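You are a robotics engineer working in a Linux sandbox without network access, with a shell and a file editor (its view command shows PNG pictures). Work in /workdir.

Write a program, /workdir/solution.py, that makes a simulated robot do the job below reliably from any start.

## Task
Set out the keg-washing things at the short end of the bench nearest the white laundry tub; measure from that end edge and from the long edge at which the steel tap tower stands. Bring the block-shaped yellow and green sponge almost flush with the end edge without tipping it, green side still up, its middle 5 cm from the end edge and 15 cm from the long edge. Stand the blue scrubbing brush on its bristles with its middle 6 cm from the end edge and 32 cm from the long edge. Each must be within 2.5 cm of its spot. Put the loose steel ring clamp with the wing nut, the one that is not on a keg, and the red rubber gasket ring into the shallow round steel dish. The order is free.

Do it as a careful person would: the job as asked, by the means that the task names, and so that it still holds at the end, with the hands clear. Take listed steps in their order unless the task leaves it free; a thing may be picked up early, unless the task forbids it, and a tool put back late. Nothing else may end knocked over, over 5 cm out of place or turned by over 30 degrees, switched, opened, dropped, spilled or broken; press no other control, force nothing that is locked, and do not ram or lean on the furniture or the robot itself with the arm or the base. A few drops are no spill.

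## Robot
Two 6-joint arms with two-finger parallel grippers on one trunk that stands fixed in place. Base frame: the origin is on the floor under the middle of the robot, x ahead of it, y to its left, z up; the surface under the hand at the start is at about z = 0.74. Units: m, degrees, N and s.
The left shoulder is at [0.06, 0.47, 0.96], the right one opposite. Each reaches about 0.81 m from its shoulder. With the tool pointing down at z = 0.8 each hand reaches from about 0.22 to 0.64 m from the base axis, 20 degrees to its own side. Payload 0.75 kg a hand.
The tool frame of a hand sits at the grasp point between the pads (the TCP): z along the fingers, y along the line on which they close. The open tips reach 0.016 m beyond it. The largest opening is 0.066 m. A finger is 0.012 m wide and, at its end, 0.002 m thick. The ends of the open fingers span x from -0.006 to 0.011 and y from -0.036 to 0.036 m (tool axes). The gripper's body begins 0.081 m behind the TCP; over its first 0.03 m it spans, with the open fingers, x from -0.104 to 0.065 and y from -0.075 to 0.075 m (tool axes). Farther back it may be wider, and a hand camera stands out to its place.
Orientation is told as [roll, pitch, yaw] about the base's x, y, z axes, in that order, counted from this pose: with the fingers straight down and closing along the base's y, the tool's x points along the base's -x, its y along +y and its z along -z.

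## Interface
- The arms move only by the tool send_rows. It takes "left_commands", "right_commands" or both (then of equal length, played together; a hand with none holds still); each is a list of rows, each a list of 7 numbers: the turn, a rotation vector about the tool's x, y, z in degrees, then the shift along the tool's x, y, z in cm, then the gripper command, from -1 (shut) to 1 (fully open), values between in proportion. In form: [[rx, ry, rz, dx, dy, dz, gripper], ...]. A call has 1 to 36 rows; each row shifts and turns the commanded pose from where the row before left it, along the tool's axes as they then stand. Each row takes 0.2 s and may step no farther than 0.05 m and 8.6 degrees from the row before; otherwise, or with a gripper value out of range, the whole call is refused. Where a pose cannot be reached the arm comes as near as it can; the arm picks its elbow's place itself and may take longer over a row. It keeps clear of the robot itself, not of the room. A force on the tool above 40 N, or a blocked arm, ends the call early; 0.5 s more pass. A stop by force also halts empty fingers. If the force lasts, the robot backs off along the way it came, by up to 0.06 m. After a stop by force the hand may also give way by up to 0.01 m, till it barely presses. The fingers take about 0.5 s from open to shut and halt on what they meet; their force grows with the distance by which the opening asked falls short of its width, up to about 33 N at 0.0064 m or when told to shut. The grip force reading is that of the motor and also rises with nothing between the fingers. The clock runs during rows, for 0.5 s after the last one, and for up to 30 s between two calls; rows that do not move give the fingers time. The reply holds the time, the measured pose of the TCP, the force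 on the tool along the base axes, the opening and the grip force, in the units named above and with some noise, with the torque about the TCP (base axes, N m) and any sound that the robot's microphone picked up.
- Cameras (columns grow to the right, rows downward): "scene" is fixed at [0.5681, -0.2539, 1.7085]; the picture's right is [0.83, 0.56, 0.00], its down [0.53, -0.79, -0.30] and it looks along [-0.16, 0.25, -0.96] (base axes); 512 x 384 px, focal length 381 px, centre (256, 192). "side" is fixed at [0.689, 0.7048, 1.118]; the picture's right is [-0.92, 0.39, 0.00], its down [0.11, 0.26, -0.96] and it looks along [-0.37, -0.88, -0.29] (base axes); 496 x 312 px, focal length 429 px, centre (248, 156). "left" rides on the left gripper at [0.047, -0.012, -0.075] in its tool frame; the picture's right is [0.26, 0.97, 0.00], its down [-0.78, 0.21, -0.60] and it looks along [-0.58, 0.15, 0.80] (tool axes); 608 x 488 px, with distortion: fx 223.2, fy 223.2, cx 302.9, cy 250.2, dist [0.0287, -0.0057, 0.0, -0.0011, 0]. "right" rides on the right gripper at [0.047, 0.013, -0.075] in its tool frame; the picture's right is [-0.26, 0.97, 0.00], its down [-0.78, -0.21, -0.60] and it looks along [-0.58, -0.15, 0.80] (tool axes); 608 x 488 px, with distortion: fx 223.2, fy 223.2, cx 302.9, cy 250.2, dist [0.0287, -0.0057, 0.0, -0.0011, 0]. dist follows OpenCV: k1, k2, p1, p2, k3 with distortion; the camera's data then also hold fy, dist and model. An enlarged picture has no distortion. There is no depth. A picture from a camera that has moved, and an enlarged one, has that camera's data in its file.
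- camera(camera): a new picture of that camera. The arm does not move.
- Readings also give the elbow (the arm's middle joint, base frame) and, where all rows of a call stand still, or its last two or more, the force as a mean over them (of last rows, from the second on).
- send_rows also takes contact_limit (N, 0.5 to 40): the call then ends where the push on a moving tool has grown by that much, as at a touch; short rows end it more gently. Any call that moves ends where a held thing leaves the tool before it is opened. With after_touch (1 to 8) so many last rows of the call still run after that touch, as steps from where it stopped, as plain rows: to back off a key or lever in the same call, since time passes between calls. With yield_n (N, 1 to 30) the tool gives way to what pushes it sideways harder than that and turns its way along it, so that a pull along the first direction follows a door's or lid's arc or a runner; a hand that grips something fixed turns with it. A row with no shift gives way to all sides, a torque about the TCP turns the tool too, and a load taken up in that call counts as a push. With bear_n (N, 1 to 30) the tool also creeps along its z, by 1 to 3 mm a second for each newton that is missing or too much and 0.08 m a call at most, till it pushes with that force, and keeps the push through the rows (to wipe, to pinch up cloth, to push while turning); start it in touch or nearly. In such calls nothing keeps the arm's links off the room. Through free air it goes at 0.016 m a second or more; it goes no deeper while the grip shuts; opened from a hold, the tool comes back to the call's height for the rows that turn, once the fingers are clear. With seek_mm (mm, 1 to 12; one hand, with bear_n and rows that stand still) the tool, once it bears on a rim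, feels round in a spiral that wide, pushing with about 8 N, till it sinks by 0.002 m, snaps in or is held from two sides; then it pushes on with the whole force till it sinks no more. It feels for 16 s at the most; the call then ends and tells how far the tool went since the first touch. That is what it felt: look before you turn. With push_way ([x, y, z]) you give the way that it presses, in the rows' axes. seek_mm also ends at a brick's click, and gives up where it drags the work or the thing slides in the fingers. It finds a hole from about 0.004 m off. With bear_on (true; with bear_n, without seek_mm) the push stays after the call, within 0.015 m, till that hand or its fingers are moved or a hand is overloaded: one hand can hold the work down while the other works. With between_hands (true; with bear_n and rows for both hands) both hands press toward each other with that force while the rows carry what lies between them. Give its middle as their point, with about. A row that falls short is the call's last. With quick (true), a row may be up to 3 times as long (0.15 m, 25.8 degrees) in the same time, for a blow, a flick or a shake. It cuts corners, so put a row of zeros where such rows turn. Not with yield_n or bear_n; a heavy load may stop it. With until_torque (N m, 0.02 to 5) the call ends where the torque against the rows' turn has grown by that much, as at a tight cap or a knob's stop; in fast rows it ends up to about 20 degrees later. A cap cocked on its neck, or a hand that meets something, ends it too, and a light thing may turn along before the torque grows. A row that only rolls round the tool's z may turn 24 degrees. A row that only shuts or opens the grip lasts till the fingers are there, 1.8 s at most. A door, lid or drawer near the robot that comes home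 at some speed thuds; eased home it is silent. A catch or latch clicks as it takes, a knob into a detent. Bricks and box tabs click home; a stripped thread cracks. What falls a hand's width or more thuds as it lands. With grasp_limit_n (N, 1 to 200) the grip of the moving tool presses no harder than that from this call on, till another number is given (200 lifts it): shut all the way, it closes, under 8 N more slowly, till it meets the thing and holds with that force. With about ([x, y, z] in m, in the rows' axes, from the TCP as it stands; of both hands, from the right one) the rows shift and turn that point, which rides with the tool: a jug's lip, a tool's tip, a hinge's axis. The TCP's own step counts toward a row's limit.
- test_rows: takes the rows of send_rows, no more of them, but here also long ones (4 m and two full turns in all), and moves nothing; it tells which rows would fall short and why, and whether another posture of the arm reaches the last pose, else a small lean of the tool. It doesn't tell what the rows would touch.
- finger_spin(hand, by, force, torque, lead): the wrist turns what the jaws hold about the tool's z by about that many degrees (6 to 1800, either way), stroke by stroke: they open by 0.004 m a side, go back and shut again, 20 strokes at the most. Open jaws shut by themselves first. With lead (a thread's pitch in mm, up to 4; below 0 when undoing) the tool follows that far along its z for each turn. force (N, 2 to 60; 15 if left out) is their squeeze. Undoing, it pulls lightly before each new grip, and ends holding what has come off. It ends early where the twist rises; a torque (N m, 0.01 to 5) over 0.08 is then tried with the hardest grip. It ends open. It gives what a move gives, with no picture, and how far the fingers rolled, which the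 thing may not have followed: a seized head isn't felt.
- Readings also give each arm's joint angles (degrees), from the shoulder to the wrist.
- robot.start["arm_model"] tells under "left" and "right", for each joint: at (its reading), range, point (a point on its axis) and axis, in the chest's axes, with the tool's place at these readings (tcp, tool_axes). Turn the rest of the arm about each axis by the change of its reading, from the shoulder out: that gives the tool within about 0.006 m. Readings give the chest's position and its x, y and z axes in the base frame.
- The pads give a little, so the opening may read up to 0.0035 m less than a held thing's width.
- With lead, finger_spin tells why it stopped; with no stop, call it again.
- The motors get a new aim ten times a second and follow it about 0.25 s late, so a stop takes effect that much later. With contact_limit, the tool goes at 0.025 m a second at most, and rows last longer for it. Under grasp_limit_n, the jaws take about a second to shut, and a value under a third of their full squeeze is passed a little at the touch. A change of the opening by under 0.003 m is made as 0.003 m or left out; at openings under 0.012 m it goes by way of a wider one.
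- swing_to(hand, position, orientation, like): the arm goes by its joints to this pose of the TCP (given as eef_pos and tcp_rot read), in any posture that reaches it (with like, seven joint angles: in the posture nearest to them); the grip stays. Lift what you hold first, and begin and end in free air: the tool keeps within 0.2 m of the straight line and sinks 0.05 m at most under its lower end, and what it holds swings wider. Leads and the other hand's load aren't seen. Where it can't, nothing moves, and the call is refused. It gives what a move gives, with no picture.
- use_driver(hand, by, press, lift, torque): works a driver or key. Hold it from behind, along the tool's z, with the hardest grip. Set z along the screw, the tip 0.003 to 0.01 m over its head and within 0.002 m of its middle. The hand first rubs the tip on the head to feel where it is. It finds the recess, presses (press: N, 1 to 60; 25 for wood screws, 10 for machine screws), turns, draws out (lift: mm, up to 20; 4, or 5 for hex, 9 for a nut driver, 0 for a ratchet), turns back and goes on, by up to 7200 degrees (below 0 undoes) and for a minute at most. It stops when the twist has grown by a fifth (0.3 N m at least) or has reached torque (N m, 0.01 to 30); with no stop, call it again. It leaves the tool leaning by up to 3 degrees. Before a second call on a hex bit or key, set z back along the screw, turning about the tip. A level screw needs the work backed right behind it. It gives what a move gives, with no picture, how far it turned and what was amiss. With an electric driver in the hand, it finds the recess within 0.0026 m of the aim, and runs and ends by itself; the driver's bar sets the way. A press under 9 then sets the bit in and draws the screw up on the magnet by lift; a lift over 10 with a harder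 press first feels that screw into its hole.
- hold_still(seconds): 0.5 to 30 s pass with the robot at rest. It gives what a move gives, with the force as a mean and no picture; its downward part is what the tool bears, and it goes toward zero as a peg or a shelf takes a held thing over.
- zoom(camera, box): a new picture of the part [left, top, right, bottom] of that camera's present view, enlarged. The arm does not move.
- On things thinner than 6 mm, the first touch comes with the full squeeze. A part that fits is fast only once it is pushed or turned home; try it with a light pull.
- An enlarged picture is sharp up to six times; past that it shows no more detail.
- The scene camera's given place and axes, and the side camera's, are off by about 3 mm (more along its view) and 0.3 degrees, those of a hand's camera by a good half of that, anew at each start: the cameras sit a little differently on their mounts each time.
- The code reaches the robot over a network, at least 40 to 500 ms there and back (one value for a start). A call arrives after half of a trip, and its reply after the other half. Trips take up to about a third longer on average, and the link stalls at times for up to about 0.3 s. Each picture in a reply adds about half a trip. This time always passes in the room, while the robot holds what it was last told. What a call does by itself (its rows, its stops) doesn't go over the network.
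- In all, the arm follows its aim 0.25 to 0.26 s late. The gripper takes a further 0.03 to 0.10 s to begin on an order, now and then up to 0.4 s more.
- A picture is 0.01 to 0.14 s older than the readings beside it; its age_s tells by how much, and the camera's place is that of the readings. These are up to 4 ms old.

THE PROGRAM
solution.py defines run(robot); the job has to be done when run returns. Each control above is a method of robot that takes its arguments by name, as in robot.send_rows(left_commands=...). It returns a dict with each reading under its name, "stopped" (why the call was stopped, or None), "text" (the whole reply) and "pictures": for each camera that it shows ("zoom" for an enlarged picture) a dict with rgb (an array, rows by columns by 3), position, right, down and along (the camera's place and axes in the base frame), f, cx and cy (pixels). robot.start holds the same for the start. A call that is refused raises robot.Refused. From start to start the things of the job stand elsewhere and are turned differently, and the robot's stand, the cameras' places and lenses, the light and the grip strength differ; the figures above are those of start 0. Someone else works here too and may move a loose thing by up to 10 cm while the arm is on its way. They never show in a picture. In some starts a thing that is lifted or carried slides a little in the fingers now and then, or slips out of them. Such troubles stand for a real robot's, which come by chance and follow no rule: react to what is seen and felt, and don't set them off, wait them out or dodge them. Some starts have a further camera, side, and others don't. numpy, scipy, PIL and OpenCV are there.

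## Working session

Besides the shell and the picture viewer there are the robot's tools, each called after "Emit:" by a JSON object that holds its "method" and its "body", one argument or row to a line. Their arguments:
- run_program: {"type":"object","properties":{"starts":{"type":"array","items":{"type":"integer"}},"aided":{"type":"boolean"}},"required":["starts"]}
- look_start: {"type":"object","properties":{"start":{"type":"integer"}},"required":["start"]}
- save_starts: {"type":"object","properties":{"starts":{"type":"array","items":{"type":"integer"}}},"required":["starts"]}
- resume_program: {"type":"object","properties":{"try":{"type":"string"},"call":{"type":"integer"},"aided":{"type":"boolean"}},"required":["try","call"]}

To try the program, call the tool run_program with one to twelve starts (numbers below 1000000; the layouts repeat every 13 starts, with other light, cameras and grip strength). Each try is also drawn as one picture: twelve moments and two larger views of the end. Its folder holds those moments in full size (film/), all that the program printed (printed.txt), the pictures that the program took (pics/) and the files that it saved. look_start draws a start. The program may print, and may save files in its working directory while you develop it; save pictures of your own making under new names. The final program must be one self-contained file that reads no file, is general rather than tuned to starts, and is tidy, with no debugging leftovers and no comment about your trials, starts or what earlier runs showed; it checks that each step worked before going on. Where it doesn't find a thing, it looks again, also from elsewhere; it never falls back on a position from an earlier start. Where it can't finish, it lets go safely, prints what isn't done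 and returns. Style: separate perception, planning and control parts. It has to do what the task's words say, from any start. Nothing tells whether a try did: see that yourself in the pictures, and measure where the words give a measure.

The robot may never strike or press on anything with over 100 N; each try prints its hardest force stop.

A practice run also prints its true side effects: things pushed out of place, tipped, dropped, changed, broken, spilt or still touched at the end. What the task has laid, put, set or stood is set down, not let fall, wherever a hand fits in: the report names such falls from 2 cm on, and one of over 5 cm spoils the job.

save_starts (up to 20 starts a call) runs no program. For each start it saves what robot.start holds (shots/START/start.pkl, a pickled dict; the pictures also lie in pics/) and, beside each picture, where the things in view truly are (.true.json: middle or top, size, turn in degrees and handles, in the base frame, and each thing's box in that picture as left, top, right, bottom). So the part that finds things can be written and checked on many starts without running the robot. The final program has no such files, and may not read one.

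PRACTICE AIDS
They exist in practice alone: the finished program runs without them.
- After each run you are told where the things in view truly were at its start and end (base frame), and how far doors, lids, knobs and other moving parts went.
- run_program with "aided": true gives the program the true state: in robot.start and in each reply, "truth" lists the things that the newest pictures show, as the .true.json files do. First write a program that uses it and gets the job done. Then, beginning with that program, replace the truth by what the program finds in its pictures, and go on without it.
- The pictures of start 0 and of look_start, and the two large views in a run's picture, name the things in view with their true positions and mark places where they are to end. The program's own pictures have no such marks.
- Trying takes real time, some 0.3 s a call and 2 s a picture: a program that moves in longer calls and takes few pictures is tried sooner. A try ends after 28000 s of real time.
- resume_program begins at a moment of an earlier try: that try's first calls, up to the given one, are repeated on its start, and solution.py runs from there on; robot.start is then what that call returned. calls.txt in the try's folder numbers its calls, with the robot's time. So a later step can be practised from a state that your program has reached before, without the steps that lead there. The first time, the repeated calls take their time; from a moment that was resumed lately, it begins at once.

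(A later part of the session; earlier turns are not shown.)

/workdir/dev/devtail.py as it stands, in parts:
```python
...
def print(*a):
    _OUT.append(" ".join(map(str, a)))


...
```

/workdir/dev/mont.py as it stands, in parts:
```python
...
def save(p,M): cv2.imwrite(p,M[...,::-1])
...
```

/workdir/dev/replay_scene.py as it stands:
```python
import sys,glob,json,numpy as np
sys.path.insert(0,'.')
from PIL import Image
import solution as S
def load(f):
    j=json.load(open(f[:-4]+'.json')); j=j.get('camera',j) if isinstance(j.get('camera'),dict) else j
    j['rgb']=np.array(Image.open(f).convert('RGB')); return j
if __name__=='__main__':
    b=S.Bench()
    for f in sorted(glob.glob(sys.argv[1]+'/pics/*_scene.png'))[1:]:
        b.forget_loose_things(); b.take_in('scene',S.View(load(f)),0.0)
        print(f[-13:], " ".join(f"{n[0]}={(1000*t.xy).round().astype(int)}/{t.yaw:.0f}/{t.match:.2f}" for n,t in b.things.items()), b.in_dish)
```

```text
truly, at the end (base frame, m): sponge middle [0.472, 0.184, 0.756]; bench top [0.6, -0.515, 0.74], turned 90.0 degrees; scrubbing brush middle [0.646, 0.177, 0.782], turned 180.0 degrees; spare clamp middle [0.612, -0.245, 0.753], turned -69.0 degrees; steel parts dish middle [0.644, -0.236, 0.76], turned 170.0 degrees; red spare gasket middle [0.637, -0.234, 0.744], turned 121.0 degrees; small keg gas post middle [0.466, -0.462, 1.081], turned to 0.0 degrees (shut 0.0, open 180.0); small keg clamp jaw middle [0.483, -0.449, 1.057], turned to -0.2 degrees (shut 0.0, open 115.0)
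truly, parts that move: spare clamp jaw turns from 0 (shut) to 115 (open) degrees: -0.1 at the start, -0.1 to -0 on the way, -0 at the end; spare clamp wing nut turns from 0 (shut) to 2520 (open) degrees: 46 at the start, 46 to 46.9 on the way, 46.9 at the end; small keg clamp jaw turns from 0 (shut) to 115 (open) degrees: -0.2 at the start, -0.2 to -0.2 on the way, -0.2 at the end; spare clamp swing bolt turns from 0 (shut) to 95 (open) degrees: 0.1 at the start, -0 to 0.1 on the way, -0 at the end; small keg gas post turns from 0 (shut) to 180 (open) degrees: 0 at the start, 0 to 0 on the way, 0 at the end; small keg clamp wing nut turns from 0 (shut) to 2520 (open) degrees: 4.8 at the start, 4.8 to 4.8 on the way, 4.8 at the end; dial turns from 0 (shut) to 355 (open) degrees: 0 at the start, 0 to 0 on the way, 0 at the end; spare clamp washer slides from 0 (shut) to 10 (open) mm: 0.2 at the start, 0.2 to 0.2 on the way, 0.2 at the end
gasket: the gasket is not where it was
all done

start 410838: the program ran to its end; ended at 257 s after 162 calls; force stops 0; side effects: none; picture: runs/033_start410838/film.png
truly, at the start (base frame, m): sponge middle [0.345, 0.092, 0.756]; bench top [0.55, -0.465, 0.74], turned 90.0 degrees; scrubbing brush middle [0.602, 0.058, 0.782], turned -180.0 degrees; spare clamp middle [0.4, -0.184, 0.749], turned -158.0 degrees; steel parts dish middle [0.625, -0.148, 0.76], turned -87.0 degrees; red spare gasket middle [0.445, -0.046, 0.742], turned 140.0 degrees; small keg clamp jaw middle [0.433, -0.399, 1.057], turned to -0.2 degrees (shut 0.0, open 115.0); small keg gas post middle [0.416, -0.412, 1.081], turned to 0.0 degrees (shut 0.0, open 180.0); spare clamp swing bolt middle [0.368, -0.221, 0.75], turned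 to 0.1 degrees (shut 0.0, open 95.0); small keg clamp wing nut middle [0.481, -0.391, 1.057], turned to 4.7 degrees (shut 0.0, open 2520.0); spare clamp wing nut middle [0.379, -0.249, 0.75], turned to 45.7 degrees (shut 0.0, open 2520.0); spare clamp jaw middle [0.417, -0.218, 0.749], turned to -0.1 degrees (shut 0.0, open 115.0); small keg cap middle [0.43, -0.421, 0.983], turned 90.0 degrees; small keg clamp middle [0.43, -0.437, 1.057], turned -8.0 degrees; small keg clamp swing bolt middle [0.476, -0.422, 1.057], turned to 0.1 degrees (shut 0.0, open 95.0); small keg middle [0.43, -0.42, 0.898], turned 90.0 degrees
truly, at the end (base frame, m): sponge middle [0.422, 0.23, 0.756]; bench top [0.55, -0.465, 0.74], turned 90.0 degrees; scrubbing brush middle [0.598, 0.218, 0.782], turned 179.0 degrees; spare clamp middle [0.603, -0.114, 0.756], turned -142.0 degrees; steel parts dish middle [0.62, -0.14, 0.76], turned -87.0 degrees; red spare gasket middle [0.598, -0.128, 0.744], turned 144.0 degrees; small keg gas post middle [0.416, -0.412, 1.081], turned to 0.0 degrees (shut 0.0, open 180.0); small keg clamp jaw middle [0.433, -0.399, 1.057], turned to -0.2 degrees (shut 0.0, open 115.0); small keg cap middle [0.43, -0.421, 0.983], turned 90.0 degrees; small keg clamp middle [0.43, -0.437, 1.057], turned -8.0 degrees; small keg clamp wing nut middle [0.481, -0.391, 1.057], turned to 4.7 degrees (shut 0.0, open 2520.0); small keg clamp swing bolt middle [0.476, -0.422, 1.057], turned to 0.1 degrees (shut 0.0, open 95.0); small keg middle [0.43, -0.42, 0.898], turned 90.0 degrees; small keg beer post middle [0.455, -0.448, 1.194], turned to 0.0 degrees (shut 0.0, open 180.0)
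truly, parts that move: small keg clamp jaw turns from 0 (shut) to 115 (open) degrees: -0.2 at the start, -0.2 to -0.2 on the way, -0.2 at the end; small keg gas post turns from 0 (shut) to 180 (open) degrees: 0 at the start, 0 to 0 on the way, 0 at the end; spare clamp swing bolt turns from 0 (shut) to 95 (open) degrees: 0.1 at the start, -0 to 0.1 on the way, -0 at the end; small keg clamp wing nut turns from 0 (shut) to 2520 (open) degrees: 4.7 at the start, 4.7 to 4.7 on the way, 4.7 at the end; spare clamp wing nut turns from 0 (shut) to 2520 (open) degrees: 45.7 at the start, 45.7 to 46.5 on the way, 46.5 at the end; spare clamp jaw turns from 0 (shut) to 115 (open) degrees: -0.1 at the start, -0.1 to -0 on the way, -0 at the end; small keg clamp swing bolt turns from 0 (shut) to 95 (open) degrees: 0.1 at the start, 0.1 to 0.1 on the way, 0.1 at the end; spare clamp washer slides from 0 (shut) to 10 (open) mm: 0.2 at the start, 0.2 to 0.2 on the way, 0.2 at the end
all done

start 413545: the program ran to its end; ended at 290 s after 183 calls; force stops 0; side effects: none; picture: runs/033_start413545/film.png
truly, at the start (base frame, m): sponge middle [0.42, 0.146, 0.756]; bench top [0.55, -0.465, 0.74], turned 90.0 degrees; scrubbing brush middle [0.573, 0.105, 0.782], turned -180.0 degrees; spare clamp middle [0.35, -0.146, 0.749], turned -164.0 degrees; steel parts dish middle [0.585, -0.073, 0.76], turned -174.0 degrees; red spare gasket middle [0.334, -0.011, 0.742], turned 57.0 degrees; spare clamp jaw middle [0.363, -0.181, 0.749], turned to -0.1 degrees (shut 0.0, open 115.0); spare clamp swing bolt middle [0.314, -0.178, 0.75], turned to 0.1 degrees (shut 0.0, open 95.0); spare clamp wing nut middle [0.322, -0.208, 0.75], turned to 45.8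 degrees (shut 0.0, open 2520.0); small keg clamp jaw middle [0.433, -0.399, 1.057], turned to -0.2 degrees (shut 0.0, open 115.0); small keg clamp wing nut middle [0.481, -0.391, 1.057], turned to 4.8 degrees (shut 0.0, open 2520.0); small keg cap middle [0.43, -0.421, 0.983], turned 90.0 degrees; small keg gas post middle [0.416, -0.412, 1.081], turned to -0.0 degrees (shut 0.0, open 180.0); small keg middle [0.43, -0.42, 0.898], turned 90.0 degrees; small keg clamp middle [0.43, -0.437, 1.057], turned -8.0 degrees
truly, at the end (base frame, m): sponge middle [0.422, 0.238, 0.756]; bench top [0.55, -0.465, 0.74], turned 90.0 degrees; scrubbing brush middle [0.596, 0.225, 0.782], turned 179.0 degrees; spare clamp middle [0.614, -0.085, 0.753], turned 70.0 degrees; steel parts dish middle [0.586, -0.072, 0.76], turned -174.0 degrees; red spare gasket middle [0.571, -0.07, 0.745], turned 147.0 degrees; small keg gas post middle [0.416, -0.412, 1.081], turned to -0.0 degrees (shut 0.0, open 180.0); small keg clamp jaw middle [0.433, -0.399, 1.057], turned to -0.2 degrees (shut 0.0, open 115.0); small keg cap middle [0.43, -0.421, 0.983], turned 90.0 degrees; small keg clamp middle [0.43, -0.437, 1.057], turned -8.0 degrees; small keg clamp wing nut middle [0.481, -0.391, 1.057], turned to 4.8 degrees (shut 0.0, open 2520.0); small keg middle [0.43, -0.42, 0.898], turned 90.0 degrees
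truly, parts that move: spare clamp jaw turns from 0 (shut) to 115 (open) degrees: -0.1 at the start, -0.1 to -0 on the way, -0 at the end; spare clamp swing bolt turns from 0 (shut) to 95 (open) degrees: 0.1 at the start, -0 to 0.1 on the way, -0 at the end; spare clamp wing nut turns from 0 (shut) to 2520 (open) degrees: 45.8 at the start, 45.8 to 46.8 on the way, 46.8 at the end; small keg clamp jaw turns from 0 (shut) to 115 (open) degrees: -0.2 at the start, -0.2 to -0.2 on the way, -0.2 at the end; small keg clamp wing nut turns from 0 (shut) to 2520 (open) degrees: 4.8 at the start, 4.8 to 4.8 on the way, 4.8 at the end; small keg gas post turns from 0 (shut) to 180 (open) degrees: -0 at the start, -0 to -0 on the way, -0 at the end; spare clamp washer slides from 0 (shut) to 10 (open) mm: 0.2 at the start, 0.2 to 0.2 on the way, 0.2 at the end; dial turns from 0 (shut) to 355 (open) degrees: 0 at the start, 0 to 0 on the way, 0 at the end
gasket: the gasket is not where it was
clamp: the right hand lost what it held
all done

start 416252: the program ran to its end; ended at 264 s after 145 calls; force stops 0; side effects: none; picture: runs/033_start416252/film.png
truly, at the start (base frame, m): sponge middle [0.467, 0.125, 0.756]; bench top [0.55, -0.465, 0.74], turned 90.0 degrees; scrubbing brush middle [0.642, 0.112, 0.782], turned -180.0 degrees; spare clamp middle [0.388, -0.093, 0.749], turned 166.0 degrees; steel parts dish middle [0.6, -0.067, 0.76], turned -145.0 degrees; red spare gasket middle [0.301, 0.043, 0.742], turned -118.0 degrees; spare clamp swing bolt middle [0.341, -0.103, 0.75], turned to 0.1 degrees (shut 0.0, open 95.0); spare clamp wing nut middle [0.333, -0.133, 0.75], turned to 46.1 degrees (shut 0.0, open 2520.0); spare clamp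 jaw middle [0.382, -0.13, 0.749], turned to -0.1 degrees (shut 0.0, open 115.0); small keg clamp jaw middle [0.433, -0.399, 1.057], turned to -0.2 degrees (shut 0.0, open 115.0); small keg clamp wing nut middle [0.481, -0.391, 1.057], turned to 4.7 degrees (shut 0.0, open 2520.0); small keg gas post middle [0.416, -0.412, 1.081], turned to 0.0 degrees (shut 0.0, open 180.0); small keg cap middle [0.43, -0.421, 0.983], turned 90.0 degrees; small keg middle [0.43, -0.42, 0.898], turned 90.0 degrees; small keg clamp middle [0.43, -0.437, 1.057], turned -8.0 degrees
truly, at the end (base frame, m): sponge middle [0.421, 0.231, 0.756]; bench top [0.55, -0.465, 0.74], turned 90.0 degrees; scrubbing brush middle [0.604, 0.222, 0.782], turned 180.0 degrees; spare clamp middle [0.615, -0.082, 0.754], turned 54.0 degrees; steel parts dish middle [0.598, -0.063, 0.76], turned -147.0 degrees; red spare gasket middle [0.573, -0.059, 0.744], turned -121.0 degrees; small keg gas post middle [0.416, -0.412, 1.081], turned to 0.0 degrees (shut 0.0, open 180.0); small keg clamp jaw middle [0.433, -0.399, 1.057], turned to -0.2 degrees (shut 0.0, open 115.0); small keg cap middle [0.43, -0.421, 0.983], turned 90.0 degrees; small keg clamp middle [0.43, -0.437, 1.057], turned -8.0 degrees; small keg clamp wing nut middle [0.481, -0.391, 1.057], turned to 4.7 degrees (shut 0.0, open 2520.0); small keg middle [0.43, -0.42, 0.898], turned 90.0 degrees
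truly, parts that move: spare clamp swing bolt turns from 0 (shut) to 95 (open) degrees: 0.1 at the start, -0 to 0.1 on the way, -0 at the end; spare clamp wing nut turns from 0 (shut) to 2520 (open) degrees: 46.1 at the start, 46.1 to 47 on the way, 47 at the end; spare clamp jaw turns from 0 (shut) to 115 (open) degrees: -0.1 at the start, -0.1 to -0 on the way, -0 at the end; small keg clamp jaw turns from 0 (shut) to 115 (open) degrees: -0.2 at the start, -0.2 to -0.2 on the way, -0.2 at the end; small keg clamp wing nut turns from 0 (shut) to 2520 (open) degrees: 4.7 at the start, 4.7 to 4.7 on the way, 4.7 at the end; small keg gas post turns from 0 (shut) to 180 (open) degrees: 0 at the start, 0 to 0 on the way, 0 at the end; spare clamp washer slides from 0 (shut) to 10 (open) mm: 0.2 at the start, 0.2 to 0.2 on the way, 0.2 at the end; dial turns from 0 (shut) to 355 (open) degrees: 0 at the start, 0 to 0 on the way, 0 at the end
all done

start 421666: the program ran to its end; ended at 280 s after 159 calls; force stops 0; side effects: none; picture: runs/033_start421666/film.png
truly, at the start (base frame, m): sponge middle [0.344, 0.13, 0.756]; bench top [0.55, -0.465, 0.74], turned 90.0 degrees; scrubbing brush middle [0.572, 0.055, 0.782], turned -180.0 degrees; spare clamp middle [0.427, -0.124, 0.749], turned -111.0 degrees; steel parts dish middle [0.583, -0.123, 0.76], turned -67.0 degrees; red spare gasket middle [0.313, -0.117, 0.742], turned -149.0 degrees; spare clamp swing bolt middle [0.431, -0.172, 0.75], turned to 0.1 degrees (shut 0.0, open 95.0); small keg clamp jaw middle [0.433, -0.399, 1.057], turned to -0.2 degrees (shut 0.0, open 115.0); spare clamp jaw middle [0.463, -0.135, 0.749], turned to -0.1 degrees (shut 0.0, open 115.0);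 small keg gas post middle [0.416, -0.412, 1.081], turned to 0.0 degrees (shut 0.0, open 180.0); spare clamp wing nut middle [0.46, -0.184, 0.75], turned to 46.0 degrees (shut 0.0, open 2520.0); small keg clamp wing nut middle [0.481, -0.391, 1.057], turned to 4.7 degrees (shut 0.0, open 2520.0); small keg cap middle [0.43, -0.421, 0.983], turned 90.0 degrees; small keg middle [0.43, -0.42, 0.898], turned 90.0 degrees; small keg beer post middle [0.455, -0.448, 1.194], turned to 0.0 degrees (shut 0.0, open 180.0)
truly, at the end (base frame, m): sponge middle [0.421, 0.233, 0.756]; bench top [0.55, -0.465, 0.74], turned 90.0 degrees; scrubbing brush middle [0.599, 0.224, 0.782], turned 179.0 degrees; spare clamp middle [0.558, -0.11, 0.753], turned -124.0 degrees; steel parts dish middle [0.582, -0.131, 0.76], turned -67.0 degrees; red spare gasket middle [0.581, -0.137, 0.744], turned -136.0 degrees; small keg gas post middle [0.416, -0.412, 1.081], turned to 0.0 degrees (shut 0.0, open 180.0); small keg clamp jaw middle [0.433, -0.399, 1.057], turned to -0.2 degrees (shut 0.0, open 115.0); small keg cap middle [0.43, -0.421, 0.983], turned 90.0 degrees; small keg clamp wing nut middle [0.481, -0.391, 1.057], turned to 4.7 degrees (shut 0.0, open 2520.0); small keg middle [0.43, -0.42, 0.898], turned 90.0 degrees; small keg beer post middle [0.455, -0.448, 1.194], turned to 0.0 degrees (shut 0.0, open 180.0)
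truly, parts that move: spare clamp swing bolt turns from 0 (shut) to 95 (open) degrees: 0.1 at the start, 0 to 0.1 on the way, -0 at the end; small keg clamp jaw turns from 0 (shut) to 115 (open) degrees: -0.2 at the start, -0.2 to -0.2 on the way, -0.2 at the end; spare clamp jaw turns from 0 (shut) to 115 (open) degrees: -0.1 at the start, -0.1 to -0 on the way, -0 at the end; small keg gas post turns from 0 (shut) to 180 (open) degrees: 0 at the start, 0 to 0 on the way, 0 at the end; spare clamp wing nut turns from 0 (shut) to 2520 (open) degrees: 46 at the start, 46 to 46.6 on the way, 46.6 at the end; small keg clamp wing nut turns from 0 (shut) to 2520 (open) degrees: 4.7 at the start, 4.7 to 4.7 on the way, 4.7 at the end; small keg beer post turns from 0 (shut) to 180 (open) degrees: 0 at the start, 0 to 0 on the way, 0 at the end; dial turns from 0 (shut) to 355 (open) degrees: 0 at the start, 0 to 0 on the way, 0 at the end
all done

start 424373: the program ran to its end; ended at 251 s after 155 calls; force stops 0; side effects: none; picture: runs/033_start424373/film.png
truly, at the start (base frame, m): sponge middle [0.397, 0.13, 0.756]; bench top [0.55, -0.465, 0.74], turned 90.0 degrees; scrubbing brush middle [0.59, 0.116, 0.782], turned -180.0 degrees; spare clamp middle [0.319, -0.114, 0.749], turned 171.0 degrees; steel parts dish middle [0.596, -0.095, 0.76], turned 10.0 degrees; red spare gasket middle [0.426, -0.132, 0.742], turned 159.0 degrees; spare clamp jaw middle [0.317, -0.152, 0.749], turned to -0.1 degrees (shut 0.0, open 115.0); spare clamp swing bolt middle [0.273, -0.129, 0.749], turned to 0.1 degrees (shut 0.0, open 95.0); spare clamp wing nut middle [0.268, -0.159, 0.749], turned to 45.7 degrees (shut 0.0, open 2520.0); small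 keg clamp jaw middle [0.433, -0.399, 1.057], turned to -0.2 degrees (shut 0.0, open 115.0); small keg gas post middle [0.416, -0.412, 1.081], turned to 0.0 degrees (shut 0.0, open 180.0); small keg clamp wing nut middle [0.481, -0.391, 1.057], turned to 4.7 degrees (shut 0.0, open 2520.0); small keg cap middle [0.43, -0.421, 0.983], turned 90.0 degrees; small keg clamp swing bolt middle [0.476, -0.422, 1.057], turned to 0.1 degrees (shut 0.0, open 95.0); small keg clamp middle [0.43, -0.437, 1.057], turned -8.0 degrees; small keg middle [0.43, -0.42, 0.898], turned 90.0 degrees
truly, at the end (base frame, m): sponge middle [0.419, 0.231, 0.756]; bench top [0.55, -0.465, 0.74], turned 90.0 degrees; scrubbing brush middle [0.595, 0.216, 0.782], turned 179.0 degrees; spare clamp middle [0.615, -0.109, 0.753], turned 62.0 degrees; steel parts dish middle [0.594, -0.092, 0.76], turned 12.0 degrees; red spare gasket middle [0.573, -0.101, 0.744], turned 144.0 degrees; small keg gas post middle [0.416, -0.412, 1.081], turned to 0.0 degrees (shut 0.0, open 180.0); small keg clamp jaw middle [0.433, -0.399, 1.057], turned to -0.2 degrees (shut 0.0, open 115.0); small keg cap middle [0.43, -0.421, 0.983], turned 90.0 degrees; small keg clamp middle [0.43, -0.437, 1.057], turned -8.0 degrees; small keg clamp wing nut middle [0.481, -0.391, 1.057], turned to 4.7 degrees (shut 0.0, open 2520.0); small keg clamp swing bolt middle [0.476, -0.422, 1.057], turned to 0.1 degrees (shut 0.0, open 95.0); small keg middle [0.43, -0.42, 0.898], turned 90.0 degrees
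truly, parts that move: spare clamp jaw turns from 0 (shut) to 115 (open) degrees: -0.1 at the start, -0.1 to -0 on the way, -0 at the end; spare clamp swing bolt turns from 0 (shut) to 95 (open) degrees: 0.1 at the start, -0 to 0.1 on the way, -0 at the end; spare clamp wing nut turns from 0 (shut) to 2520 (open) degrees: 45.7 at the start, 45.7 to 46.9 on the way, 46.9 at the end; small keg clamp jaw turns from 0 (shut) to 115 (open) degrees: -0.2 at the start, -0.2 to -0.2 on the way, -0.2 at the end; small keg gas post turns from 0 (shut) to 180 (open) degrees: 0 at the start, 0 to 0 on the way, 0 at the end; small keg clamp wing nut turns from 0 (shut) to 2520 (open) degrees: 4.7 at the start, 4.7 to 4.7 on the way, 4.7 at the end; small keg clamp swing bolt turns from 0 (shut) to 95 (open) degrees: 0.1 at the start, 0.1 to 0.1 on the way, 0.1 at the end; dial turns from 0 (shut) to 355 (open) degrees: 0 at the start, 0 to 0 on the way, 0 at the end
gasket: the gasket is not where it was
all done

start 427080: the program ran to its end; ended at 284 s after 164 calls; force stops 0; side effects: none; picture: runs/033_start427080/film.png
truly, at the start (base frame, m): sponge middle [0.362, 0.158, 0.756]; bench top [0.55, -0.465, 0.74], turned 90.0 degrees; scrubbing brush middle [0.59, 0.073, 0.782], turned -180.0 degrees; spare clamp middle [0.356, -0.257, 0.749], turned 8.0 degrees; steel parts dish middle [0.614, -0.17, 0.76], turned 167.0 degrees; red spare gasket middle [0.36, -0.052, 0.742], turned -127.0 degrees; small keg clamp jaw middle [0.433, -0.399, 1.057], turned to -0.2 degrees (shut 0.0, open 115.0); spare clamp jaw middle [0.348, -0.22, 0.749], turned to -0.1 degrees (shut 0.0, open 115.0); small keg gas post middle [0.416, -0.412, 1.081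], turned to 0.0 degrees (shut 0.0, open 180.0); spare clamp wing nut middle [0.392, -0.2, 0.75], turned to 46.1 degrees (shut 0.0, open 2520.0); small keg clamp wing nut middle [0.481, -0.391, 1.057], turned to 4.8 degrees (shut 0.0, open 2520.0); spare clamp swing bolt middle [0.396, -0.23, 0.75], turned to 0.1 degrees (shut 0.0, open 95.0); small keg cap middle [0.43, -0.421, 0.983], turned 90.0 degrees; small keg clamp middle [0.43, -0.437, 1.057], turned -8.0 degrees; small keg middle [0.43, -0.42, 0.898], turned 90.0 degrees
truly, at the end (base frame, m): sponge middle [0.421, 0.236, 0.756]; bench top [0.55, -0.465, 0.74], turned 90.0 degrees; scrubbing brush middle [0.594, 0.228, 0.782], turned 179.0 degrees; spare clamp middle [0.587, -0.191, 0.755], turned -22.0 degrees; steel parts dish middle [0.603, -0.168, 0.76], turned 169.0 degrees; red spare gasket middle [0.583, -0.171, 0.744], turned -136.0 degrees; small keg gas post middle [0.416, -0.412, 1.081], turned to 0.0 degrees (shut 0.0, open 180.0); small keg clamp jaw middle [0.433, -0.399, 1.057], turned to -0.2 degrees (shut 0.0, open 115.0); small keg cap middle [0.43, -0.421, 0.983], turned 90.0 degrees; small keg clamp middle [0.43, -0.437, 1.057], turned -8.0 degrees; small keg clamp wing nut middle [0.481, -0.391, 1.057], turned to 4.8 degrees (shut 0.0, open 2520.0); small keg middle [0.43, -0.42, 0.898], turned 90.0 degrees
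truly, parts that move: small keg clamp jaw turns from 0 (shut) to 115 (open) degrees: -0.2 at the start, -0.2 to -0.2 on the way, -0.2 at the end; spare clamp jaw turns from 0 (shut) to 115 (open) degrees: -0.1 at the start, -0.1 to -0 on the way, -0 at the end; small keg gas post turns from 0 (shut) to 180 (open) degrees: 0 at the start, 0 to 0 on the way, 0 at the end; spare clamp wing nut turns from 0 (shut) to 2520 (open) degrees: 46.1 at the start, 46.1 to 46.9 on the way, 46.9 at the end; small keg clamp wing nut turns from 0 (shut) to 2520 (open) degrees: 4.8 at the start, 4.8 to 4.8 on the way, 4.8 at the end; spare clamp swing bolt turns from 0 (shut) to 95 (open) degrees: 0.1 at the start, -0 to 0.1 on the way, -0 at the end; spare clamp washer slides from 0 (shut) to 10 (open) mm: 0.2 at the start, 0.2 to 0.2 on the way, 0.2 at the end; dial turns from 0 (shut) to 355 (open) degrees: 0 at the start, 0 to 0 on the way, 0 at the end
all done

start 429787: the program ran to its end; ended at 269 s after 159 calls; force stops 0; side effects: none; picture: runs/033_start429787/film.png
truly, at the start (base frame, m): sponge middle [0.444, 0.02, 0.756]; bench top [0.55, -0.465, 0.74], turned 90.0 degrees; scrubbing brush middle [0.51, 0.115, 0.782], turned -180.0 degrees; spare clamp middle [0.397, -0.223, 0.749], turned 144.0 degrees; steel parts dish middle [0.595, -0.072, 0.76], turned -88.0 degrees; red spare gasket middle [0.406, -0.111, 0.742], turned 54.0 degrees; small keg clamp jaw middle [0.433, -0.399, 1.057], turned to -0.2 degrees (shut 0.0, open 115.0); small keg gas post middle [0.416, -0.412, 1.081], turned to 0.0 degrees (shut 0.0, open 180.0); spare clamp swing bolt middle [0.349, -0.215, 0.75], turned to 0.1 degrees (shut 0.0, open 95.0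); spare clamp wing nut middle [0.331, -0.239, 0.75], turned to 46.0 degrees (shut 0.0, open 2520.0); small keg clamp wing nut middle [0.481, -0.391, 1.057], turned to 4.8 degrees (shut 0.0, open 2520.0); small keg cap middle [0.43, -0.421, 0.983], turned 90.0 degrees; spare clamp jaw middle [0.377, -0.255, 0.749], turned to -0.1 degrees (shut 0.0, open 115.0); small keg clamp middle [0.43, -0.437, 1.057], turned -8.0 degrees; small keg middle [0.43, -0.42, 0.898], turned 90.0 degrees; small keg beer post middle [0.455, -0.448, 1.194], turned to 0.0 degrees (shut 0.0, open 180.0)
truly, at the end (base frame, m): sponge middle [0.427, 0.232, 0.756]; bench top [0.55, -0.465, 0.74], turned 90.0 degrees; scrubbing brush middle [0.593, 0.223, 0.782], turned 180.0 degrees; spare clamp middle [0.565, -0.063, 0.755], turned -111.0 degrees; steel parts dish middle [0.592, -0.076, 0.76], turned -89.0 degrees; red spare gasket middle [0.574, -0.086, 0.744], turned 42.0 degrees; small keg gas post middle [0.416, -0.412, 1.081], turned to 0.0 degrees (shut 0.0, open 180.0); small keg clamp jaw middle [0.433, -0.399, 1.057], turned to -0.2 degrees (shut 0.0, open 115.0); small keg cap middle [0.43, -0.421, 0.983], turned 90.0 degrees; small keg clamp middle [0.43, -0.437, 1.057], turned -8.0 degrees; small keg clamp wing nut middle [0.481, -0.391, 1.057], turned to 4.8 degrees (shut 0.0, open 2520.0); small keg middle [0.43, -0.42, 0.898], turned 90.0 degrees; small keg beer post middle [0.455, -0.448, 1.194], turned to 0.0 degrees (shut 0.0, open 180.0)
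truly, parts that move: small keg clamp jaw turns from 0 (shut) to 115 (open) degrees: -0.2 at the start, -0.2 to -0.2 on the way, -0.2 at the end; small keg gas post turns from 0 (shut) to 180 (open) degrees: 0 at the start, 0 to 0 on the way, 0 at the end; spare clamp swing bolt turns from 0 (shut) to 95 (open) degrees: 0.1 at the start, -0 to 0.1 on the way, -0 at the end; spare clamp wing nut turns from 0 (shut) to 2520 (open) degrees: 46 at the start, 46 to 46.9 on the way, 46.9 at the end; small keg clamp wing nut turns from 0 (shut) to 2520 (open) degrees: 4.8 at the start, 4.8 to 4.8 on the way, 4.8 at the end; spare clamp jaw turns from 0 (shut) to 115 (open) degrees: -0.1 at the start, -0.1 to -0 on the way, -0 at the end; small keg beer post turns from 0 (shut) to 180 (open) degrees: 0 at the start, 0 to 0 on the way, 0 at the end; spare clamp washer slides from 0 (shut) to 10 (open) mm: 0.2 at the start, 0.2 to 0.2 on the way, 0.2 at the end
all done

start 432494: the program ran to its end; ended at 308 s after 165 calls; force stops 0; side effects: none; picture: runs/033_start432494/film.png
truly, at the start (base frame, m): sponge middle [0.304, 0.195, 0.756]; bench top [0.55, -0.415, 0.74], turned 90.0 degrees; scrubbing brush middle [0.58, 0.167, 0.782], turned -180.0 degrees; spare clamp middle [0.327, -0.188, 0.749], turned -174.0 degrees; steel parts dish middle [0.599, -0.059, 0.76], turned 127.0 degrees; red spare gasket middle [0.348, 0.041, 0.742], turned -8.0 degrees; spare clamp swing bolt middle [0.286, -0.214, 0.75], turned to 0.1 degrees (shut 0.0, open 95.0); spare clamp jaw middle [0.334, -0.226, 0.749], turned to -0.1 degrees (shut 0.0, open 115.0); spare clamp wing nut middle [0.29, -0.245, 0.75], turned to 45.8 degrees (shut 0.0, open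 2520.0); small keg clamp jaw middle [0.433, -0.349, 1.057], turned to -0.2 degrees (shut 0.0, open 115.0); small keg clamp wing nut middle [0.481, -0.341, 1.057], turned to 4.8 degrees (shut 0.0, open 2520.0); small keg cap middle [0.43, -0.371, 0.983], turned 90.0 degrees; small keg gas post middle [0.417, -0.362, 1.081], turned to 0.0 degrees (shut 0.0, open 180.0); small keg middle [0.43, -0.37, 0.898], turned 90.0 degrees; small keg clamp middle [0.43, -0.386, 1.057], turned -8.0 degrees; small keg beer post middle [0.455, -0.398, 1.194], turned to 0.0 degrees (shut 0.0, open 180.0)
truly, at the end (base frame, m): sponge middle [0.424, 0.282, 0.756]; bench top [0.55, -0.415, 0.74], turned 90.0 degrees; scrubbing brush middle [0.595, 0.274, 0.782], turned -180.0 degrees; spare clamp middle [0.564, -0.041, 0.754], turned -124.0 degrees; steel parts dish middle [0.587, -0.061, 0.76], turned 130.0 degrees; red spare gasket middle [0.573, -0.069, 0.744], turned 3.0 degrees; small keg gas post middle [0.417, -0.362, 1.081], turned to 0.0 degrees (shut 0.0, open 180.0); small keg clamp jaw middle [0.433, -0.349, 1.057], turned to -0.2 degrees (shut 0.0, open 115.0); small keg clamp middle [0.43, -0.386, 1.057], turned -8.0 degrees; small keg cap middle [0.43, -0.371, 0.983], turned 90.0 degrees; small keg clamp wing nut middle [0.481, -0.341, 1.057], turned to 4.8 degrees (shut 0.0, open 2520.0); small keg middle [0.43, -0.37, 0.898], turned 90.0 degrees; small keg beer post middle [0.455, -0.398, 1.194], turned to 0.0 degrees (shut 0.0, open 180.0)
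truly, parts that move: spare clamp swing bolt turns from 0 (shut) to 95 (open) degrees: 0.1 at the start, -0 to 0.1 on the way, -0 at the end; spare clamp jaw turns from 0 (shut) to 115 (open) degrees: -0.1 at the start, -0.1 to -0 on the way, -0 at the end; spare clamp wing nut turns from 0 (shut) to 2520 (open) degrees: 45.8 at the start, 45.8 to 46.9 on the way, 46.9 at the end; small keg clamp jaw turns from 0 (shut) to 115 (open) degrees: -0.2 at the start, -0.2 to -0.2 on the way, -0.2 at the end; small keg clamp wing nut turns from 0 (shut) to 2520 (open) degrees: 4.8 at the start, 4.8 to 4.8 on the way, 4.8 at the end; small keg gas post turns from 0 (shut) to 180 (open) degrees: 0 at the start, 0 to 0 on the way, 0 at the end; small keg beer post turns from 0 (shut) to 180 (open) degrees: 0 at the start, 0 to 0 on the way, 0 at the end; dial turns from 0 (shut) to 355 (open) degrees: 0 at the start, 0 to 0 on the way, 0 at the end
all done
```

```bash
cd /workdir && python - <<'EOF'
import numpy as np,glob
from PIL import Image
R={400010:((.55,-.515),(.417,.186),(.588,.176),(.592,-.135),(.618,-.148),(.604,-.144)),
402717:((.55,-.515),(.423,.185),(.595,.174),(.503,-.228),(.52,-.252),(.516,-.257)),
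405424:((.55,-.465),(.424,.234),(.596,.216),(.543,-.216),(.567,-.199),(.56,-.184)),
408131:((.6,-.515),(.472,.184),(.646,.177),(.612,-.245),(.644,-.236),(.637,-.234)),
410838:((.55,-.465),(.422,.23),(.598,.218),(.603,-.114),(.62,-.14),(.598,-.128)),
413545:((.55,-.465),(.422,.238),(.596,.225),(.614,-.085),(.586,-.072),(.571,-.07)),
416252:((.55,-.465),(.421,.231),(.604,.222),(.615,-.082),(.598,-.063),(.573,-.059)),
421666:((.55,-.465),(.421,.233),(.599,.224),(.558,-.11),(.582,-.131),(.581,-.137)),
424373:((.55,-.465),(.419,.231),(.595,.216),(.615,-.109),(.594,-.092),(.573,-.101)),
427080:((.55,-.465),(.421,.236),(.594,.228),(.587,-.191),(.603,-.168),(.583,-.171)),
429787:((.55,-.465),(.427,.232),(.593,.223),(.565,-.063),(.592,-.076),(.574,-.086)),
432494:((.55,-.415),(.424,.282),(.595,.274),(.564,-.041),(.587,-.061),(.573,-.069))}
ims=[]
for s,v in R.items():
    b,sp,br,cl,di,ga=map(np.array,v); c=b+(-.28,.75); n=lambda x:round(1000*np.linalg.norm(x))
    print(s,'sponge',n(sp-c-(.15,-.05)),'brush',n(br-c-(.32,-.06)),'clamp from dish',n(cl-di),'gasket',n(ga-di))
    ims.append(Image.open(sorted(glob.glob(f'runs/033_start{s}/pics/*_scene.png'))[-1]).convert('RGB').resize((440,330)))
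W=Image.new('RGB',(1760,990))
for k,i in enumerate(ims): W.paste(i,(440*(k%4),330*(k//4)))
W.save('/tmp/m.png')
EOF
```

```text
400010 sponge 3 brush 2 clamp from dish 29 gasket 15
402717 sponge 3 brush 5 clamp from dish 29 gasket 6
405424 sponge 4 brush 11 clamp from dish 29 gasket 17
408131 sponge 2 brush 6 clamp from dish 33 gasket 7
410838 sponge 5 brush 11 clamp from dish 31 gasket 25
413545 sponge 4 brush 6 clamp from dish 31 gasket 15
416252 sponge 4 brush 14 clamp from dish 25 gasket 25
421666 sponge 2 brush 9 clamp from dish 32 gasket 6
424373 sponge 4 brush 10 clamp from dish 27 gasket 23
427080 sponge 1 brush 5 clamp from dish 28 gasket 20
429787 sponge 8 brush 4 clamp from dish 30 gasket 21
432494 sponge 5 brush 5 clamp from dish 30 gasket 16
```

View /tmp/m.png

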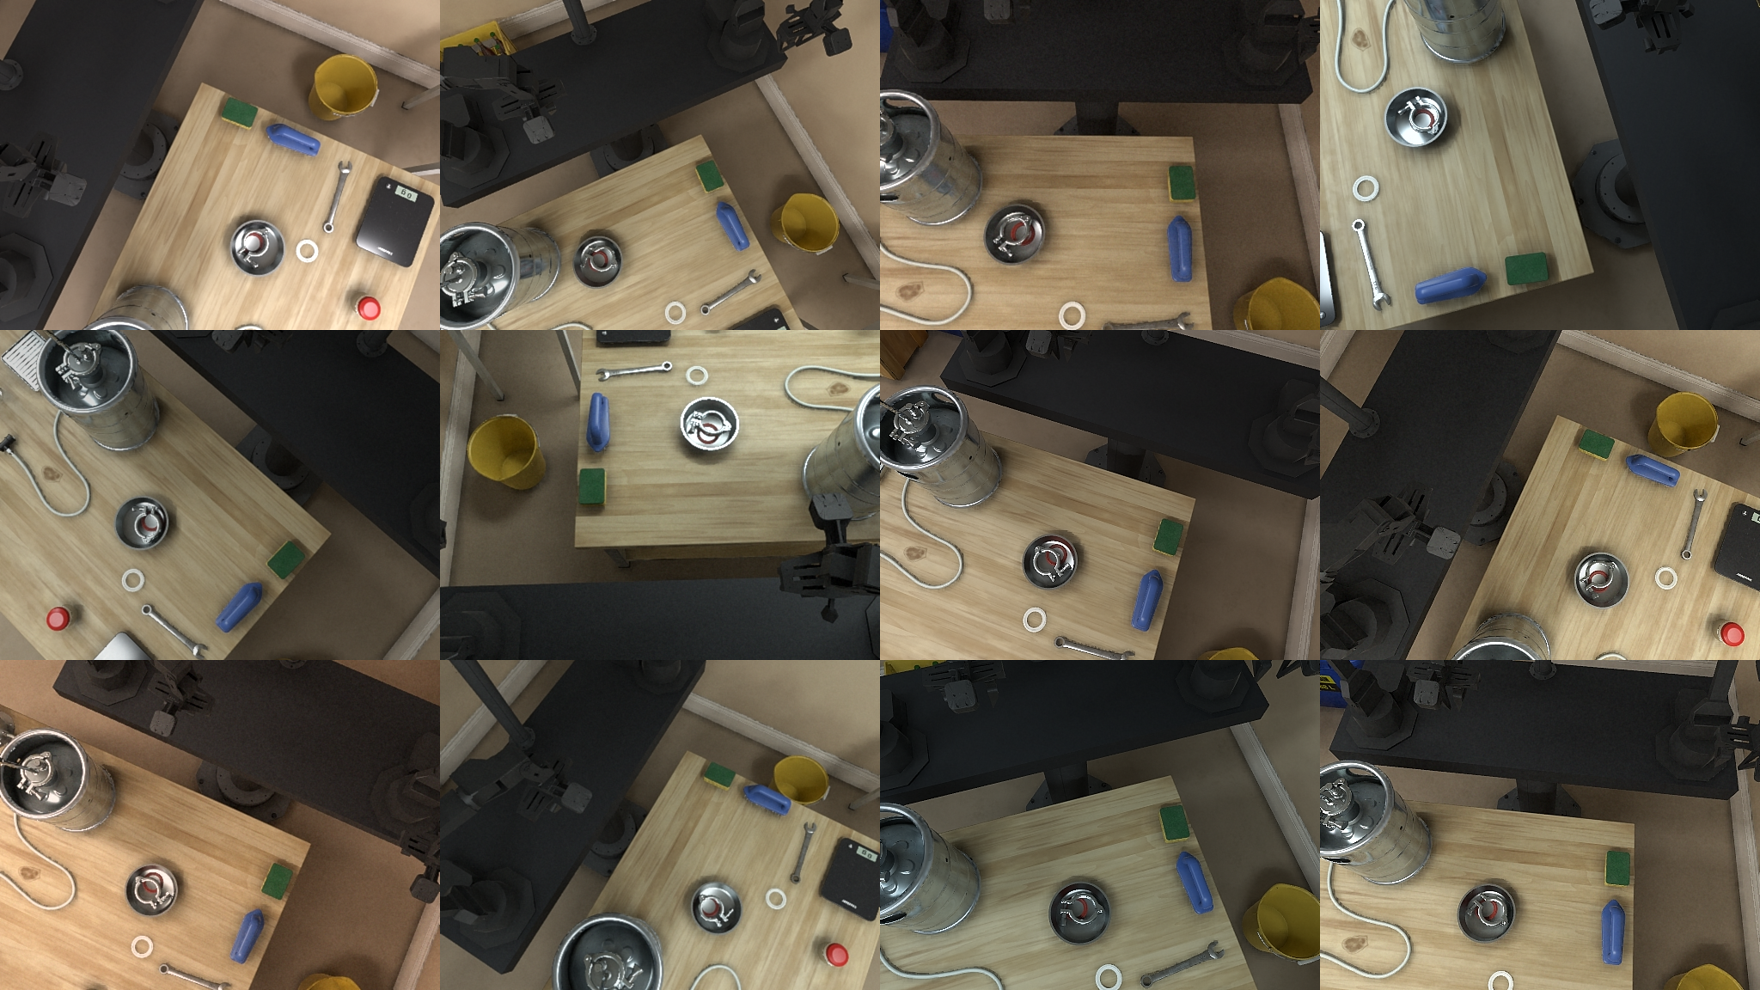

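```bash
cd /workdir && for s in 408131 413545 424373; do echo $s; python dev/replay_scene.py runs/033_start$s | head -4 | sed 's/ k=[^/]*\/0\/[0-9.]*//; s/ b=.*s=[^/]*\/[-0-9]*\/[0-9.]*//'; done; cmp solution.py /tmp/final_d.py && echo same; python -c "
print([(x,x%13) for x in (418959,510003,520009,530012,540017,550021,560029,570038)])"
```

```text
408131
004_scene.png d=[ 651 -237]/0/0.89 g=[ 369 -159]/0/1.00 c=[ 475 -179]/58/0.95 set()
018_scene.png d=[ 651 -237]/0/0.89 g=[375 -97]/0/1.00 c=[ 475 -179]/58/0.95 set()
071_scene.png d=[ 651 -237]/0/0.90 g=[ 645 -234]/0/0.79 c=[ 475 -179]/58/0.95 {'gasket'}
119_scene.png d=[ 649 -237]/0/0.89 {'gasket', 'clamp'}
413545
004_scene.png g=[336 -14]/0/1.00 c=[ 360 -166]/-162/0.94 set()
005_scene.png g=[336 -14]/0/1.00 c=[ 361 -166]/-162/0.94 set()
021_scene.png g=[408 -71]/0/1.00 c=[ 361 -166]/-162/0.94 set()
022_scene.png d=[585 -68]/0/0.55 g=[408 -71]/0/1.00 c=[ 360 -166]/-162/0.94 set()
424373
004_scene.png d=[ 595 -101]/0/0.98 g=[ 425 -139]/0/1.00 c=[ 320 -138]/172/0.88 set()
018_scene.png d=[ 595 -101]/0/0.99 g=[ 391 -230]/0/1.00 c=[ 319 -138]/172/0.88 set()
062_scene.png d=[ 595 -102]/0/0.99 g=[ 573 -110]/0/0.77 c=[ 320 -138]/172/0.89 {'gasket'}
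117_scene.png d=[593 -98]/0/0.97 {'gasket', 'clamp'}
same
[(418959, 8), (510003, 0), (520009, 9), (530012, 2), (540017, 10), (550021, 4), (560029, 2), (570038, 1)]
```

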